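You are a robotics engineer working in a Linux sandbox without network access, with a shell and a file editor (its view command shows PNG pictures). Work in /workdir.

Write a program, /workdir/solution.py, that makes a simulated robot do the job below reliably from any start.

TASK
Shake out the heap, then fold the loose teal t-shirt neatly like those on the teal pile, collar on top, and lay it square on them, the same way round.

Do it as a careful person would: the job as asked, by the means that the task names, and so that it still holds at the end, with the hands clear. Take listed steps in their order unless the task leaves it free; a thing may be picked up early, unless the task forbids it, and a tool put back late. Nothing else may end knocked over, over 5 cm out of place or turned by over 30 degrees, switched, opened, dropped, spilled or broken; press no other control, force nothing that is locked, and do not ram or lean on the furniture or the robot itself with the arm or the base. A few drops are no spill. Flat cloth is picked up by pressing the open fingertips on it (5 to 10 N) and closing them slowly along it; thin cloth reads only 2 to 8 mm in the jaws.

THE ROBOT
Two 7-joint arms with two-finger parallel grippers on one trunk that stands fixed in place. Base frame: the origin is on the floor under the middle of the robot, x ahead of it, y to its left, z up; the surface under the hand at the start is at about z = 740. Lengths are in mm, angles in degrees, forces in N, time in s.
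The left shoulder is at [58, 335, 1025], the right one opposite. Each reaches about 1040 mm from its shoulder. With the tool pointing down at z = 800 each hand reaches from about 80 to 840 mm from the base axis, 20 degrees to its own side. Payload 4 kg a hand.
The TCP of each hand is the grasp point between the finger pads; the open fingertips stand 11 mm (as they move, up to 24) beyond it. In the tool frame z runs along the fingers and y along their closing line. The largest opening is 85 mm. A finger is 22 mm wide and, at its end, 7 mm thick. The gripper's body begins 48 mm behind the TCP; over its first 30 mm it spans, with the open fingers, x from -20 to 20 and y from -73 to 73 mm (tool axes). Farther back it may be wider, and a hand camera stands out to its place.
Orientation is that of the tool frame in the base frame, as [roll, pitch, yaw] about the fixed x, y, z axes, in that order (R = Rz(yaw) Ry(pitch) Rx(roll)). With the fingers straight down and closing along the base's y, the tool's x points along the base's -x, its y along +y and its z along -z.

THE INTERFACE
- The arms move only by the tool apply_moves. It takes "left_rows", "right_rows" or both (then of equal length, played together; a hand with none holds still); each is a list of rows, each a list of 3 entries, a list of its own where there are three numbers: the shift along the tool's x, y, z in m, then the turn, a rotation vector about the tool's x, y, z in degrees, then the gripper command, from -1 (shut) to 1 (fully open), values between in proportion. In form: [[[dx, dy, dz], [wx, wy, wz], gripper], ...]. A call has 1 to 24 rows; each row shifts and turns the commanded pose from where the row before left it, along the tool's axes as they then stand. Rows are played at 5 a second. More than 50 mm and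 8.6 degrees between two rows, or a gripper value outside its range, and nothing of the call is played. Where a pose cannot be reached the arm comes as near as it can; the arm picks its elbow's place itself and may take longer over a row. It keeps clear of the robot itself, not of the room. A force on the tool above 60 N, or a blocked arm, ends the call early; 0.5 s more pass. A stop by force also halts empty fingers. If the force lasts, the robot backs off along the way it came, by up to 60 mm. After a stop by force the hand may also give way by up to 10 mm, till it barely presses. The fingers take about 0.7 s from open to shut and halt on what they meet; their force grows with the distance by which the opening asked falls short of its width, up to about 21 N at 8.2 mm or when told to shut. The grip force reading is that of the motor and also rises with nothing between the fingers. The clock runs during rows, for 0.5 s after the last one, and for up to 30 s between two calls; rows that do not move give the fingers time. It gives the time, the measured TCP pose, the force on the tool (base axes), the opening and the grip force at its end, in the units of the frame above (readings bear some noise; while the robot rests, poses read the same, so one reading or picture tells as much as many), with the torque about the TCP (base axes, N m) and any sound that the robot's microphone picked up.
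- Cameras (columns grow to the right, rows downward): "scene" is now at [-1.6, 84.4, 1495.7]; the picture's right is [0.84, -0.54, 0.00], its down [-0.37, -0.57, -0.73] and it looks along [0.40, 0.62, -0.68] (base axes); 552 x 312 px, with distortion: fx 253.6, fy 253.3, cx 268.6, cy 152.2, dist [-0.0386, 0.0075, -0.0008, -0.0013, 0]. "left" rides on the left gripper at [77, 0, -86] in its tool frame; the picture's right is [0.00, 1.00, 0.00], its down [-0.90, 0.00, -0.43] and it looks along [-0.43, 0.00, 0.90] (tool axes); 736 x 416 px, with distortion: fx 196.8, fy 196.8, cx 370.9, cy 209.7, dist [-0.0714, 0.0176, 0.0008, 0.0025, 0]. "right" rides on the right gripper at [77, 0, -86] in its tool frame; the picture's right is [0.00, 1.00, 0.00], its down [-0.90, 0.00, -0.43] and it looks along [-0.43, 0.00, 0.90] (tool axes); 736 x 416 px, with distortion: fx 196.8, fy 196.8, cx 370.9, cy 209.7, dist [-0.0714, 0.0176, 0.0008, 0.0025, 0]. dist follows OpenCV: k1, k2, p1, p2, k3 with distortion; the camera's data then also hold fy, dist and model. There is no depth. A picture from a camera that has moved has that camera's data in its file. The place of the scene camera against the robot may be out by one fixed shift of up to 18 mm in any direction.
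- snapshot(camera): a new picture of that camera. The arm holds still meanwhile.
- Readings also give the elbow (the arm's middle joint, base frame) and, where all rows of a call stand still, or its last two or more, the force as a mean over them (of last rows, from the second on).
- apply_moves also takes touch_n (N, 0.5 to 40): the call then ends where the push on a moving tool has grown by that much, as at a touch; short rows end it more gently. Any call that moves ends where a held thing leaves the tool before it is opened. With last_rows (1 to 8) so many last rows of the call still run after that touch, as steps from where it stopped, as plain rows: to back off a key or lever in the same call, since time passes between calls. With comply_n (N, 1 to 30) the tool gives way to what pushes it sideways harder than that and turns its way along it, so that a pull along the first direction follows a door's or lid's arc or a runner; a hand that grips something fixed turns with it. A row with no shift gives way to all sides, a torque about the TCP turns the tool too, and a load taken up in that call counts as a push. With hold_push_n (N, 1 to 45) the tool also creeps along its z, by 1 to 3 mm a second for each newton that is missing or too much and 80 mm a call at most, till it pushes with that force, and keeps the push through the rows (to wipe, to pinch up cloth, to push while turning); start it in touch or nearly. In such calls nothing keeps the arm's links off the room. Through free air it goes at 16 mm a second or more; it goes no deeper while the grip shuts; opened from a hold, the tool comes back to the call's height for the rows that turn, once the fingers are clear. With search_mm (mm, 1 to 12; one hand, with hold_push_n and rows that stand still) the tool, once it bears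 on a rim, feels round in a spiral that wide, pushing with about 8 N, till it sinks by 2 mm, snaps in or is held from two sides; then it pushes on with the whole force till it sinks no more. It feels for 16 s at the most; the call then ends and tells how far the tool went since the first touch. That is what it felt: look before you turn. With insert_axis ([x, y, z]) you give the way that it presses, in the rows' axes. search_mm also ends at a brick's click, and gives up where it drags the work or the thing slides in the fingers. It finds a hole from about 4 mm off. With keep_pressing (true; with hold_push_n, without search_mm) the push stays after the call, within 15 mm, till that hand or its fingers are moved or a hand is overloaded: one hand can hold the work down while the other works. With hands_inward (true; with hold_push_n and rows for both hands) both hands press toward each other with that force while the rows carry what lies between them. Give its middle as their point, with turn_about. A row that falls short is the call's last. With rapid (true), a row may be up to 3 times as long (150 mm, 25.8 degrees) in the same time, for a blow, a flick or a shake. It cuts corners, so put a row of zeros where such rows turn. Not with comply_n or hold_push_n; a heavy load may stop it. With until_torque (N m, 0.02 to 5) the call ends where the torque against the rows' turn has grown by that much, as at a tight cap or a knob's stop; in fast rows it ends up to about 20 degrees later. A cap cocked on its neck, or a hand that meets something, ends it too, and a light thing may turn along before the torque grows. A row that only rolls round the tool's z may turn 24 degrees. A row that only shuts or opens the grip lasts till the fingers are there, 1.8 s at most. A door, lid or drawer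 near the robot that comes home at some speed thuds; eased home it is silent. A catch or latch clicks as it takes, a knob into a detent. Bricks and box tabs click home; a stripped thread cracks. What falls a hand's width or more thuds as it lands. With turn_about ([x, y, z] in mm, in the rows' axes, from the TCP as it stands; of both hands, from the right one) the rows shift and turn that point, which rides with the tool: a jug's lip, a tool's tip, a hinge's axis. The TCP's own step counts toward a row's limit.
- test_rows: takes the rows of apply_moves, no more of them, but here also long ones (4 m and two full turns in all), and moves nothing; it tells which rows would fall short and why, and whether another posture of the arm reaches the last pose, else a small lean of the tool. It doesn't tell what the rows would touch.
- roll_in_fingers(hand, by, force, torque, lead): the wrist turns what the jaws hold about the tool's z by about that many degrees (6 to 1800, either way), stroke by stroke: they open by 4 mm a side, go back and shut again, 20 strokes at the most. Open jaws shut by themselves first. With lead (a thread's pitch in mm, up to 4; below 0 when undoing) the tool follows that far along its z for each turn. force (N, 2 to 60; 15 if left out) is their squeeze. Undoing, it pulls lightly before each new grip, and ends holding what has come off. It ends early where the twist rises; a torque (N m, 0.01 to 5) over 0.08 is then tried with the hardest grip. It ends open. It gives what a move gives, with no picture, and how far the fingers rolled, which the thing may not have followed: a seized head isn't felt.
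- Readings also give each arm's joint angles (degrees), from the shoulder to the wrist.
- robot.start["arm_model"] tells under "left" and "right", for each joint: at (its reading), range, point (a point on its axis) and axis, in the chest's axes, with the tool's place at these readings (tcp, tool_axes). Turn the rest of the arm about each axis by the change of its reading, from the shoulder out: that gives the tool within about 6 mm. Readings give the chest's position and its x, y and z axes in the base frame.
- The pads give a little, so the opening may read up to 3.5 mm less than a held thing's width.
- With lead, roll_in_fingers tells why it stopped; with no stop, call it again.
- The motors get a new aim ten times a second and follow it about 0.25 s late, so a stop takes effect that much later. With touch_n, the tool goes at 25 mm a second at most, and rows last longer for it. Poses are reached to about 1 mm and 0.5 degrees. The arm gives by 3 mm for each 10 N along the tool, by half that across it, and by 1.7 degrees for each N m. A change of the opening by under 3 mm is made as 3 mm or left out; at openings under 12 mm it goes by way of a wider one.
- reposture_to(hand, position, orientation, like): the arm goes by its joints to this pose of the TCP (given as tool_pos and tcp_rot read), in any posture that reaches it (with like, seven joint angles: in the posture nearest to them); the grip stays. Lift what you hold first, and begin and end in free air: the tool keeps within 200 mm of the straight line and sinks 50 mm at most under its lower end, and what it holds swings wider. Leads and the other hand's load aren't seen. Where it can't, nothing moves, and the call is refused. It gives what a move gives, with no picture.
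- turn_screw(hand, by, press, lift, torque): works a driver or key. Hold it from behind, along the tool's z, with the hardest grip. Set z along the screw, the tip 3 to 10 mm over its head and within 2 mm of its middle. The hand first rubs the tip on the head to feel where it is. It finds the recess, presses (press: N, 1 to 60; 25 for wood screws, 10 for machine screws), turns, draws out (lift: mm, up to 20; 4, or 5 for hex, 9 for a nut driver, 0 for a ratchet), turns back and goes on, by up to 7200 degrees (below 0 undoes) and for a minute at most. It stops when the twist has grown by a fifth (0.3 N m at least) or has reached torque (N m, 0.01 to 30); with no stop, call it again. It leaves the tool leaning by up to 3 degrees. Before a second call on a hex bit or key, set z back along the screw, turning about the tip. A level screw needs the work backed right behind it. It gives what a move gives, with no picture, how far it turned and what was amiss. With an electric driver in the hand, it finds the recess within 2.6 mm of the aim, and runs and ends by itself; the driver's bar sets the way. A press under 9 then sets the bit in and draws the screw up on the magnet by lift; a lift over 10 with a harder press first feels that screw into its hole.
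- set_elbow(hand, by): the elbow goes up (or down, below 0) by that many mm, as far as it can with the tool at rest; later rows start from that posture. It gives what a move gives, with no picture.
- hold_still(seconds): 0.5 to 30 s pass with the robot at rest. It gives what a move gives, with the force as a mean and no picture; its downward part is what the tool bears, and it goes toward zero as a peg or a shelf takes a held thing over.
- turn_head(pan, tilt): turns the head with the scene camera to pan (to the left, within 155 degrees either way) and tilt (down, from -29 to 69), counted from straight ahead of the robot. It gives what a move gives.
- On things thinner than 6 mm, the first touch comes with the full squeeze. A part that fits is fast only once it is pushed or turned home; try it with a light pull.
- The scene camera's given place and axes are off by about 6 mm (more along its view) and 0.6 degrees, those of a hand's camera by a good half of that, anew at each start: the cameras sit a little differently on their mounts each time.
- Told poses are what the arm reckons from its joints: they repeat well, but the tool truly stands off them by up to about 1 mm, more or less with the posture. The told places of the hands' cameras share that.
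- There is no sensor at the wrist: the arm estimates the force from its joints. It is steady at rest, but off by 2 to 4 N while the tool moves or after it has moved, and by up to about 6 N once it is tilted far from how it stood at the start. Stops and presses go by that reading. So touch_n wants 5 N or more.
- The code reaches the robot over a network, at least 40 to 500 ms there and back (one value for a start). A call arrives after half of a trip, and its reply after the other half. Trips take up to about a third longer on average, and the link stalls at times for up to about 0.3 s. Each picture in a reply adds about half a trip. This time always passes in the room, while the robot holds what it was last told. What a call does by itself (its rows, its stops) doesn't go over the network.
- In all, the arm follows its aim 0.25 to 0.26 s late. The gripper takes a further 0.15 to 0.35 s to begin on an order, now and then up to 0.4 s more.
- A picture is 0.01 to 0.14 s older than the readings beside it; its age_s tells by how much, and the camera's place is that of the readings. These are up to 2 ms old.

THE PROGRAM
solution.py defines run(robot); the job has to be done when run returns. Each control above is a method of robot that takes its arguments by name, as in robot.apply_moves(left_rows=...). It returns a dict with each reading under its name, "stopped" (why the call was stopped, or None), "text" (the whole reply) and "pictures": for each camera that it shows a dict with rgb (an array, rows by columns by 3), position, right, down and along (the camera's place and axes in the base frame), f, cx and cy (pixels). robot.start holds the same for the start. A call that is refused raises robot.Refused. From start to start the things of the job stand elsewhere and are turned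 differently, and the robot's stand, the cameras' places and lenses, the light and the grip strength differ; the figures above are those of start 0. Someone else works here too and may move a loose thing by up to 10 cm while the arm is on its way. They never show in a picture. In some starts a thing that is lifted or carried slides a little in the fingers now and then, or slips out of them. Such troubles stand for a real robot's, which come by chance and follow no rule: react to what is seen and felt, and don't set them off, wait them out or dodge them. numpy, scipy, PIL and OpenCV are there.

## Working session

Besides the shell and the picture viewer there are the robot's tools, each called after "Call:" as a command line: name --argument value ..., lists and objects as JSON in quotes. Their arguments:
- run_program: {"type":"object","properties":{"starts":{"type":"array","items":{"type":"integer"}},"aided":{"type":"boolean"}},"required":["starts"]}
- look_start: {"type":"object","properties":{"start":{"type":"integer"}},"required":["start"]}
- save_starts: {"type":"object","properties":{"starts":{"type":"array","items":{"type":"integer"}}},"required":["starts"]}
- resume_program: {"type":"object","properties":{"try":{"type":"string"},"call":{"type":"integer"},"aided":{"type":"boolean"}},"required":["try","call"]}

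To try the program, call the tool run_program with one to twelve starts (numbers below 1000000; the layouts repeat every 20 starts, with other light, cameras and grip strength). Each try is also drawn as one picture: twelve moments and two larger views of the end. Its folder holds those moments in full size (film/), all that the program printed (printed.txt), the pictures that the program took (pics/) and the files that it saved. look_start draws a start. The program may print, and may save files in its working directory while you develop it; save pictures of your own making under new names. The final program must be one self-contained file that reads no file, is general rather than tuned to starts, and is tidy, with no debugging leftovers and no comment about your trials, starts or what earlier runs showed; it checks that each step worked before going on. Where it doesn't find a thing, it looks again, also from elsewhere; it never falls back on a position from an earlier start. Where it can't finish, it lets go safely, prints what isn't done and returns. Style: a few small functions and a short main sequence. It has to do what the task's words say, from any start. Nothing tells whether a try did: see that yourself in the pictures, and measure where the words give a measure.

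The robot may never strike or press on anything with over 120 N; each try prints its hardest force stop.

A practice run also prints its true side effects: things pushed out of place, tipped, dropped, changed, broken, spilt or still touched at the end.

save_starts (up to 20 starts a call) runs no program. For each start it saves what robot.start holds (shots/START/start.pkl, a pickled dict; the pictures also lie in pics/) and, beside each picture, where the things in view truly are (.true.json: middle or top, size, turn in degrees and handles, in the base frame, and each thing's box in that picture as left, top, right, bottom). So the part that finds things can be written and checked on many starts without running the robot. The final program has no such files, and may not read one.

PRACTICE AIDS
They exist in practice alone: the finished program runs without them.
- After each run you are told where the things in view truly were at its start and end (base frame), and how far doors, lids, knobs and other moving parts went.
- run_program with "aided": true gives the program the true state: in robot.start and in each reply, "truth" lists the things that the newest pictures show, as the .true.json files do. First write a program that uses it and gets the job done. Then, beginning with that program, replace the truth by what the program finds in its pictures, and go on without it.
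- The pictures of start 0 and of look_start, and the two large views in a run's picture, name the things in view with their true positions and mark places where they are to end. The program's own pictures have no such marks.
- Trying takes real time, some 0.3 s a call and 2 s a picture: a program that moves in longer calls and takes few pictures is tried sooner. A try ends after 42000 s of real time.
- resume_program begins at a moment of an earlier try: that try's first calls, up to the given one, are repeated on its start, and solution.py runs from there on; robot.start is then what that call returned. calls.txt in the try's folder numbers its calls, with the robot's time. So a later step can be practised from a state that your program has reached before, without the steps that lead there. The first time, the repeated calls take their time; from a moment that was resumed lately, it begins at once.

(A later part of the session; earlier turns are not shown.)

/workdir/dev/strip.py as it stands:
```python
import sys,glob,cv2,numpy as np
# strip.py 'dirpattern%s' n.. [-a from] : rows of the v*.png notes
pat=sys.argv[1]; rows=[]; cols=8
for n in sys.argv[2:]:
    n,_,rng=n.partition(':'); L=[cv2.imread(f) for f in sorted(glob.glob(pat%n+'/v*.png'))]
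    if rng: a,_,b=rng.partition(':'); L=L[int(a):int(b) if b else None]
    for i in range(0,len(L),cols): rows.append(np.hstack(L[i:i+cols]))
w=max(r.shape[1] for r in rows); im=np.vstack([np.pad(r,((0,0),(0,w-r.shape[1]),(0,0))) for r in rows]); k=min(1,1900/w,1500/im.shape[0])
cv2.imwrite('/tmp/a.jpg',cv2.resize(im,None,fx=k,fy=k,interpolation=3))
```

```bash
cd /workdir/dev; ls; wc -l main.py x1.py; cat b.sh r.sh
```

```text
ac.py
b.sh
cat.sh
cloth.py
db.py
dv.py
e1.py
e2.py
ev.py
ev2.py
exp1.py
exp2.py
exp3.py
exp4.py
exp5.py
fake.py
fin.py
geo.py
hook.py
jit.py
kin.py
lv.py
main.py
main_r010.py
main_r012.py
main_v0.py
ov.py
ov0.jpg
ov1.jpg
ov2.jpg
ov3.jpg
par.log
pv.py
r.sh
rel.py
rel2.py
rig.py
sf.py
sim.py
strip.py
t.jpg
t1.py
t2.py
t3.py
t4.py
t5.py
t6.py
tl.py
tv.py
two.sh
x1.py
x1_r010.py
x1_r012.py
x2.py
  841 main.py
   44 x1.py
  885 total
cd /workdir/dev; cat main.py hook.py ${1:-x1.py} > /tmp/p.py
# r.sh N.. : local runs, two at a time
cd /workdir/dev; for n in "$@"; do rm -rf /tmp/sim/start$n; done
printf '%s\n' "$@" | xargs -P 2 -I{} sh -c 'python sim.py /tmp/p.py {} > /tmp/o{}.txt 2>&1'
for n in "$@"; do tail -n ${T:-6} /tmp/o$n.txt | cut -c1-130; done; python strip.py /tmp/sim/start%s "$@"
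```

```bash
cd /workdir/dev; sed -n 1,420p main.py
```

```text
"""Shakes out a t-shirt, folds it and lays it on the pile of folded ones."""
import cv2
import numpy as np
from numpy.linalg import norm
from scipy.interpolate import CubicHermiteSpline
from scipy.spatial.transform import Rotation

HANDS = ('left', 'right')
SHOULDER = {'left': np.array([58., 335., 1025.]), 'right': np.array([58., -335., 1025.])}
UPPER_ARM, FOREARM, HAND = 421, 314, 325       # HAND: from the wrist to the fingertips
ELBOW_WAY = np.array([-.08, .22, 1])           # the elbows stand up and a little to the left
ROOM = np.array([88] * 9 + [78, 66, 57, 52])   # wanted round the points of an arm's skeleton
DOWN = Rotation.from_euler('xyz', [180, 0, 180], degrees=True)
TABLE = 740.5
MIDDLE = 192                                   # y of the work spot, which both hands reach
REACH = np.array([-85, 490])                   # least and greatest y at which both can stroke the table
PARTING = 208                                  # y between the folded shirt and the pile drawn up beside it
CELL, CORNER = 2.5, np.array([200., -180.])    # grid of the top views


def mirrored(half):
    return np.array(half + [(x, -y) for x, y in half[::-1]], float)


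# Outlines of the shirt: x runs from the hem to the collar, y across.
SHIRT = mirrored([(0, 174), (288, 174), (280, 215), (358, 268), (432, 145), (472, 55), (460, 25)])
BODY = mirrored([(0, 125), (30, 156), (288, 160), (348, 235), (428, 135), (468, 55), (458, 25)])
STRIP = mirrored([(0, 86), (350, 104), (450, 104), (472, 55), (460, 25)])
PACKET = mirrored([(-120, 60), (-114, 93), (-20, 104), (90, 103), (104, 85), (113, 55)])
LENGTH, WIDTH, PILE_HEIGHT = 236, 208, 41
NIP = 26                                       # how much of an edge a pinch gathers


class Trouble(Exception):
    """A step cannot be done."""


def unit(vector):
    return vector / np.maximum(norm(vector, axis=-1, keepdims=True), 1e-9)


def heading(vector):
    return np.degrees(np.arctan2(vector[1], vector[0]))


def turned(points, angle):
    c, s = np.cos(np.radians(angle)), np.sin(np.radians(angle))
    return np.asarray(points, float) @ np.array([[c, s], [-s, c]])


def placed(points, pose):
    return turned(points, pose[2]) + pose[:2]


def local(points, pose):
    return turned(points - pose[:2], -pose[2])


# ---------------------------------------------------------------- arms

def finger_length(opening):
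    """How far the fingertips stand beyond the TCP."""
    return np.sqrt(57.15 ** 2 - (opening / 2 - 5) ** 2) - 33.15


def pointing(leans):
    """The way the fingers point. A lean is a level vector, as long as the tilt in degrees."""
    tilt = np.radians(norm(leans, axis=1, keepdims=True))
    return np.hstack([np.radians(leans) * np.sinc(tilt / np.pi), -np.cos(tilt)])


def level(angles):
    return np.stack([np.cos(np.radians(angles)), np.sin(np.radians(angles))], axis=-1)


def strain(hand, tip, leans):
    """How awkward it is for an arm to reach a point with each of some leans."""
    wrists = tip - HAND * pointing(leans) - SHOULDER[hand]
    cramped = 340 + max(wrists[:, 2].max(), 0) / 4 - norm(wrists[:, :2], axis=1)
    return (np.radians(norm(leans, axis=1)) ** 2 + (np.maximum(norm(wrists, axis=1) - 665, 0) / 45) ** 2
            + (np.maximum(cramped, 0) / 130) ** 2)


def easy_lean(hand, tip):
    leans = np.arange(-35, 66, .25)[:, None] * unit(tip[:2] - SHOULDER[hand][:2])
    return leans[np.argmin(strain(hand, tip[:3], leans))]


def skeleton(hand, tip, yaws, leans):
    """Points along an arm with its elbow up, and its camera, for each yaw and lean."""
    wrist, palm = tip - HAND * pointing(leans), tip - 110 * pointing(leans)
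    out, far = unit(wrist - SHOULDER[hand]), norm(wrist - SHOULDER[hand], axis=1, keepdims=True)
    along = np.minimum((far ** 2 + UPPER_ARM ** 2 - FOREARM ** 2) / (2 * far), UPPER_ARM)
    up = unit(ELBOW_WAY - out * (out @ ELBOW_WAY)[:, None])
    elbow = SHOULDER[hand] + along * out + np.sqrt(UPPER_ARM ** 2 - along ** 2) * up
    camera = palm - np.pad(77 * level(yaws), ((0, 0), (0, 1)))
    return np.stack([*np.linspace(SHOULDER[hand], elbow, 5), *np.linspace(elbow, wrist, 5)[1:],
                     *np.linspace(wrist, palm, 4)[1:], camera], axis=1)


def postures(choices):
    """Of each hand's (tip, yaws, leans, costs) the yaw and lean that keep the arms apart, and the cost."""
    bones = {hand: skeleton(hand, *choice[:3]) for hand, choice in choices.items()}
    costs = {hand: strain(hand, tip, leans) + cost for hand, (tip, _, leans, cost) in choices.items()}
    picks, crowding = {hand: np.argmin(cost) for hand, cost in costs.items()}, 0
    for softness in (160, 70, 40) if len(choices) == 2 else ():
        for hand, other in (HANDS, HANDS[::-1]):
            gaps = norm(bones[hand][:, :, None] - bones[other][picks[other]], axis=3) - ROOM - ROOM[:, None]
            crowded = (np.minimum(gaps.min((1, 2)), 0) / softness) ** 2
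            picks[hand] = np.argmin(costs[hand] + crowded)
            crowding = crowded[picks[hand]]
        if crowding == 0:
            break
    return ({hand: (choices[hand][1][i], choices[hand][2][i]) for hand, i in picks.items()},
            crowding + sum(costs[hand][i] for hand, i in picks.items()))


def spot(hand, xy, height, yaw=-180, opening=0, lean=None):
    """A waypoint: fingertip place, yaw, opening, and lean beyond the easy one."""
    tip = np.array([*xy, TABLE + height])
    bearing = heading(tip - SHOULDER[hand])
    extra = (0, 0) if lean is None else lean - easy_lean(hand, tip)
    return np.array([*tip, np.clip(yaw, bearing - 340, bearing - 20), opening, *extra])


def shifted(way, xy=(0, 0), up=0, opening=None):
    way = way + [*xy, up, 0, 0, 0, 0]
    way[4] = way[4] if opening is None else opening
    return way


def clear_of(hand, way):
    """A waypoint above another one, and off to the hand's own side."""
    return shifted(way, (0, 70 if hand == 'left' else -70), 125)


def tool_pose(hand, way):
    lean = easy_lean(hand, way) + way[5:]
    turn = (Rotation.from_rotvec([lean[1], -lean[0], 0], degrees=True)
            * Rotation.from_euler('z', way[3], degrees=True) * DOWN)
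    return way[:3] - turn.apply([0, 0, finger_length(way[4])]), turn


class Arms:
    """Plays waypoints on both arms and keeps track of the commanded poses."""

    def __init__(self, robot):
        self.robot, self.state = robot, robot.start
        self.aim = {hand: self.measured(hand, -160, 85) for hand in HANDS}

    def measured(self, hand, near_yaw, opening):
        turn = Rotation.from_euler('xyz', self.state[hand + '_tcp_rot'], degrees=True)
        axis = turn.apply([0, 0, 1.])
        lean = unit(axis[:2]) * np.degrees(np.arccos(np.clip(-axis[2], -1, 1)))
        upright = Rotation.from_rotvec([-lean[1], lean[0], 0], degrees=True) * turn * DOWN.inv()
        yaw = (upright.as_rotvec(degrees=True)[2] - near_yaw + 180) % 360 - 180 + near_yaw
        tip = self.state[hand + '_tool_pos'] + axis * finger_length(opening)
        return np.array([*tip, yaw, opening, *(lean - easy_lean(hand, tip))])

    def holding(self, hands=HANDS):
        return all(self.state[hand + '_grip_width'] > 0.8 for hand in hands)

    def push(self, hand):
        return self.state[hand + '_wrist_force'][2]

    def tips(self):
        """Where the left and the right fingertips are: x, y and height."""
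        return np.array([self.aim[hand][:3] - (0, 0, TABLE) for hand in HANDS])

    def raise_elbows(self):
        """Brings elbows that have drifted to one side back over their arms."""
        for hand in HANDS * 2:
            aside = turned(self.state[hand + '_elbow'][:2] - SHOULDER[hand][:2], -heading(self.aim[hand][:3] - SHOULDER[hand]))
            if abs(aside[1]) > 55:
                self.state = self.robot.set_elbow(hand=hand, by=100)

    def rows(self, hand, start, end, count):
        ways = np.linspace(start, end, count + 1)
        poses = [tool_pose(hand, way) for way in ways]
        return [[(turn.inv().apply(there - here) / 1000).round(6).tolist(),
                 (turn.inv() * next_turn).as_rotvec(degrees=True).round(4).tolist(),
                 float(np.clip(way[4] / 42.5 - 1, -1, 1))]
                for (here, turn), (there, next_turn), way in zip(poses, poses[1:], ways[1:])]

    def plan(self, ways, step, grip_step):
        """The rows that lead through the waypoints, with the aims after each."""
        at, plan = self.aim, []
        limits = np.array([step / 1000, 12 if step > 49 else 8.4])
        for ends in zip(*ways.values()):
            ends = dict(zip(ways, ends))
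            count, need = 0, max(1, *(abs(ends[h][4] - at[h][4]) / grip_step for h in ways))
            while need > count:
                count = int(np.ceil(need))
                rows = {h: self.rows(h, at[h], ends[h], count) for h in ways}
                need = count * max((norm(row[:2], axis=1) / limits).max() for h in ways for row in rows[h])
            plan += [{h: (rows[h][i], at[h] + (ends[h] - at[h]) * (i + 1) / count) for h in ways}
                     for i in range(count)]
            at = ends
        return plan

    def move(self, ways, step=80, grip_step=85, **options):
        """Moves hands together through their waypoints; tells whether nothing stopped them."""
        if step > 49:
            options['rapid'] = True
        plan = self.plan(ways, step, grip_step)
        while plan:
            part, plan = plan[:24], plan[24:]
            self.state = self.robot.apply_moves(**{h + '_rows': [p[h][0] for p in part] for h in ways}, **options)
            for hand in ways:
                aim = part[-1][hand][1]
                now = self.measured(hand, aim[3], aim[4])
                resting = aim[2] < TABLE + 25 and norm(now[:4] - aim[:4]) < 9
                self.aim[hand] = aim if resting and not self.state['stopped'] else now
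            if self.state['stopped']:
                return False
        return True

    def reach(self, ways, **options):
        """As move, but tries once more after a stop; tells whether the hands got there."""
        if not self.move(ways, **options):
            self.move({hand: way[-1:] for hand, way in ways.items()}, **options)
        return all(norm(self.aim[hand][:3] - way[-1][:3]) < 12 for hand, way in ways.items())


# ---------------------------------------------------------------- seeing

def top_view(picture, height):
    """The picture as seen from straight above, on a level plane; rows run along y."""
    x, y = np.meshgrid(np.arange(350) * CELL + CORNER[0], np.arange(560) * CELL + CORNER[1])
    rays = np.dstack([x, y, np.full(x.shape, TABLE + height)]) - picture['position']
    depth = np.maximum(rays @ picture['along'], 1)
    u, v = rays @ picture['right'] / depth, rays @ picture['down'] / depth
    k1, k2, p1, p2, k3 = picture['dist']
    r2 = u * u + v * v
    gain = 1 + r2 * (k1 + r2 * (k2 + r2 * k3))
    cols = (u * gain + 2 * p1 * u * v + p2 * (r2 + 2 * u * u)) * picture['f'] + picture['cx']
    rows = (v * gain + 2 * p2 * u * v + p1 * (r2 + 2 * v * v)) * picture['fy'] + picture['cy']
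    return cv2.remap(picture['rgb'], np.float32(cols), np.float32(rows), cv2.INTER_LINEAR)


def disc(radius):
    size = 2 * round(radius / CELL) + 1
    return cv2.getStructuringElement(cv2.MORPH_ELLIPSE, (size, size))


def outlines(mask):
    return cv2.findContours(mask, cv2.RETR_EXTERNAL, cv2.CHAIN_APPROX_NONE)[0]


class Patch:
    """One piece of teal cloth in a top view: its rim, its inside and its print, as points."""

    def __init__(self, contour, printed):
        mask = cv2.drawContours(np.zeros(printed.shape, np.uint8), [contour], 0, 1, -1)
        self.rim = max(outlines(mask), key=len)[:, 0] * CELL + CORNER
        self.inside = np.argwhere(mask)[:, ::-1] * CELL + CORNER
        self.print = np.argwhere(cv2.erode(mask, disc(8)) & printed)[:, ::-1] * CELL + CORNER
        self.centre = self.inside.mean(0)
        self.area = len(self.inside) * CELL ** 2
        self.face_up = len(self.print) * CELL ** 2 > 700

    def corner(self, near, outward):
        """The point of the rim around a place that juts out farthest in a direction."""
        away = norm(self.rim - near, axis=1)
        jut = self.rim @ unit(outward) - 0.25 * away
        return self.rim[np.argmax(np.where(away < max(60, away.min() + 15), jut, -np.inf))]

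    def inward(self, point):
        return unit(self.inside[norm(self.inside - point, axis=1) < 45].mean(0) - point)

    def sides(self, pose, x):
        """The least and the greatest y of the rim around an x, in the frame of a pose."""
        rim = local(self.rim, pose)
        away = np.abs(rim[:, 0] - x)
        return np.percentile(rim[away < away.min() + 15, 1], [15, 85])

    def ends(self, pose, way, places):
        """The x of the hem end (way -1) or the collar end (1) at some y, in the frame of a pose."""
        rim = local(self.rim, pose)
        return np.array([rim[np.argmax(way * rim[:, 0] - 10 * np.maximum(np.abs(rim[:, 1] - y) - 5, 0)), 0]
                         for y in places])


def patches(picture, height=3, folded=False, least=-np.inf, most=np.inf):
    """The teal things between two y. The print of a folded shirt runs to its edge, so its hull is taken."""
    view = top_view(picture, height).astype(np.float32)
    grey = np.median(view[view.min(2) > 30], axis=0)
    red, green, blue = cv2.split(cv2.GaussianBlur(view * (grey.mean() / grey), (0, 0), 0.8))
    cyan = (green + blue) / 2
    teal = cv2.morphologyEx(np.uint8(cyan - red > 0.26 * cyan + 4), cv2.MORPH_OPEN, disc(3))
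    if not teal.any():
        return []
    printed = (teal == 0) & (red > 1.7 * np.median(red[teal > 0]))
    y = np.arange(len(teal)) * CELL + CORNER[1]
    teal[(y < least) | (y > most)] = 0
    found = [c for c in outlines(cv2.morphologyEx(teal, cv2.MORPH_CLOSE, disc(8))) if cv2.contourArea(c) * CELL ** 2 > 9000]
    return [Patch(cv2.convexHull(c) if folded else c, printed) for c in found]


def distance_map(outline):
    """Distance from an outline, above zero outside of it, on a grid of 2 mm round the origin."""
    mask = cv2.fillPoly(np.zeros((800, 800), np.uint8), [np.int32(np.round(outline / 2 + 400))], 1)
    return 2 * (cv2.distanceTransform(1 - mask, cv2.DIST_L2, 5) - cv2.distanceTransform(mask, cv2.DIST_L2, 5))


def read_map(grid, points):
    index = np.clip(np.int32(points / 2 + 400.5), 0, 799)
    return grid[index[..., 1], index[..., 0]]


def fit(patch, outline, guess=None):
    """The pose (x, y, angle) at which an outline follows most of a patch's rim, and that share."""
    gaps = distance_map(outline)
    middle = np.argwhere(gaps < 0)[:, ::-1].mean(0) * 2 - 800
    rim = patch.rim[::max(1, len(patch.rim) // 150)]
    centre, angle = (patch.centre, 0) if guess is None else (placed(middle, guess), guess[2])
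    for step, turns in ((16, np.arange(0, 360, 5) if guess is None else np.arange(-15, 16, 5)),
                        (5, np.arange(-6, 7, 1.5)), (1.5, np.arange(-2, 2.1, .5))):
        reward = np.exp(-(gaps / (9 + step)) ** 2) - np.clip(gaps / 60 - .15, 0, .6)
        shifts = np.mgrid[-5:6, -5:6].reshape(2, -1).T * step
        scores = np.array([read_map(reward, turned(rim - centre - shifts[:, None], -angle - turn) + middle).mean(1)
                           for turn in turns])
        i, j = np.unravel_index(np.argmax(scores), scores.shape)
        centre, angle = centre + shifts[j], angle + turns[i]
    return np.array([*(centre - turned(middle, angle)), (angle + 180) % 360 - 180]), scores.max()


def misfit(patch, outline, pose):
    """How far a patch sticks out of an outline, and how far it falls short of it."""
    edge = np.concatenate([np.linspace(a, b, 12) for a, b in zip(outline, np.roll(outline, 1, 0))])
    return (read_map(distance_map(outline), local(patch.rim, pose)).max(),
            read_map(distance_map(local(patch.rim, pose)), edge).max())


def look(arms, over=(480, 230), height=500):
    """Takes the hands out of the way and a picture from above with the left one."""
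    arms.reach({'left': [spot('left', over, height, -180, 85)],
                'right': [spot('right', (520, min(over[1] - 330, -130)), 230, -180, 85)]})
    arms.raise_elbows()
    return arms.robot.snapshot(camera='left')['pictures']['left']


def look_closely(arms, pose, height, least=-np.inf, most=np.inf):
    """The folded thing that lies nearest to a pose, or None."""
    found = patches(look(arms, pose[:2] - (35, 0), 330), height, True, least, most)
    return min(found, key=lambda patch: norm(patch.centre - pose[:2]), default=None)


def pile_pose(patch):
    """The pose of a folded shirt, its angle toward the collar; the print lies by the fold."""
    toward = heading(patch.centre - patch.print.mean(0))
    return fit(patch, PACKET, np.array([*patch.centre, toward]))[0]


def find_pile(arms, near=None, least=-np.inf, height=PILE_HEIGHT - 8):
    """The pose of the teal thing that is most like a folded shirt with its print up, or None."""
    views = [((470, 520), 500), ((420, 680), 450), ((520, 300), 500)]
    for over, above in views if near is None else [(near[:2] - (25, 0), 330)] + views:
        found = [(p, pile_pose(p)) for p in patches(look(arms, over, above), height, True, least) if p.face_up]
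        found = [(sum(misfit(p, PACKET, pose)), pose, p) for p, pose in found]
        error, pose, patch = min(found, key=lambda f: f[0], default=(np.inf, None, None))
        if error < 70:
            note('pile', patch, pose, PACKET, z=height, error=error)
            return pose
    return None


def find_shirt(arms, pile, height=3):
    for over in ((480, 230), (420, 150), (560, 400)):
        found = patches(look(arms, over), height, most=pile[1] - 135)
        if found:
            return max(found, key=lambda patch: patch.area)
    raise Trouble('the loose shirt is not to be seen')


# ---------------------------------------------------------------- handling cloth

def square_on(edges, yaws):
    """Postures near given yaws in which level fingertips close across each (edge, inward), and their cost."""
    choices = {}
    for hand, (edge, inward), liked in zip(HANDS, edges, yaws):
        yaw, tilt = np.mgrid[-330:-29:5, -44:33:4].reshape(2, -1)
        yaw = yaw + heading(edge - SHOULDER[hand][:2])
        choices[hand] = (np.array([*(edge + 20 * inward), TABLE]), yaw, tilt[:, None] * level(yaw),
                         2.5 * (level(yaw) @ inward) ** 2 + ((yaw - liked) / 260) ** 2)
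    return postures(choices)


def resting(lean):
    """The height of the fingertips' middle when their lower edge lies on the cloth."""
    return 3 + 11 * np.sin(np.radians(norm(lean)))


def touch_down(arms, ways, force):
    """Sets the fingertips down at waypoints; gives how much higher each presses with a force, or None."""
    if not arms.reach({h: [clear_of(h, w), shifted(w, up=70), *[shifted(w, up=30)] * 2] for h, w in ways.items()}):
        return None
    idle = {hand: arms.push(hand) for hand in ways}
    arms.move({h: [shifted(w, up=8), w, w] for h, w in ways.items()}, step=25)
    return {hand: np.clip((arms.push(hand) - idle[hand] - force) / 3, -4, 12) for hand in ways}


def pinch(arms, edges, yaws, opening=42, depth=NIP, dip=0, force=9):
    """Presses on the cloth inside of each (edge, inward) and gathers it; tells whether all hands hold it.

    The outer finger does the gathering. With a dip it stands lower, and scoops up many layers."""
    ways, gather, slope = {}, {}, opening / 2 * np.sin(np.radians(dip))
    for (hand, (yaw, lean)), (edge, inward) in zip(square_on(edges, yaws)[0].items(), edges):
        closing = turned([0, 1], yaw)
        closing *= closing @ inward
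        gather[hand] = closing * opening / 2
        ways[hand] = spot(hand, edge + inward * depth - gather[hand], resting(lean) + slope, yaw, opening,
                          lean + dip * closing)
    rises = touch_down(arms, ways, force)
    if rises is None:
        return False
    shut = {h: shifted(w, gather[h], rises[h] - slope / 2, 0) for h, w in ways.items()}
    arms.reach({h: [shifted(w, up=rises[h], opening=opening * .82), shut[h], shut[h]] for h, w in ways.items()},
               step=25, grip_step=opening / 4.9)
    arms.reach({h: [shifted(shut[h], up=25)] for h in ways}, step=26)
```

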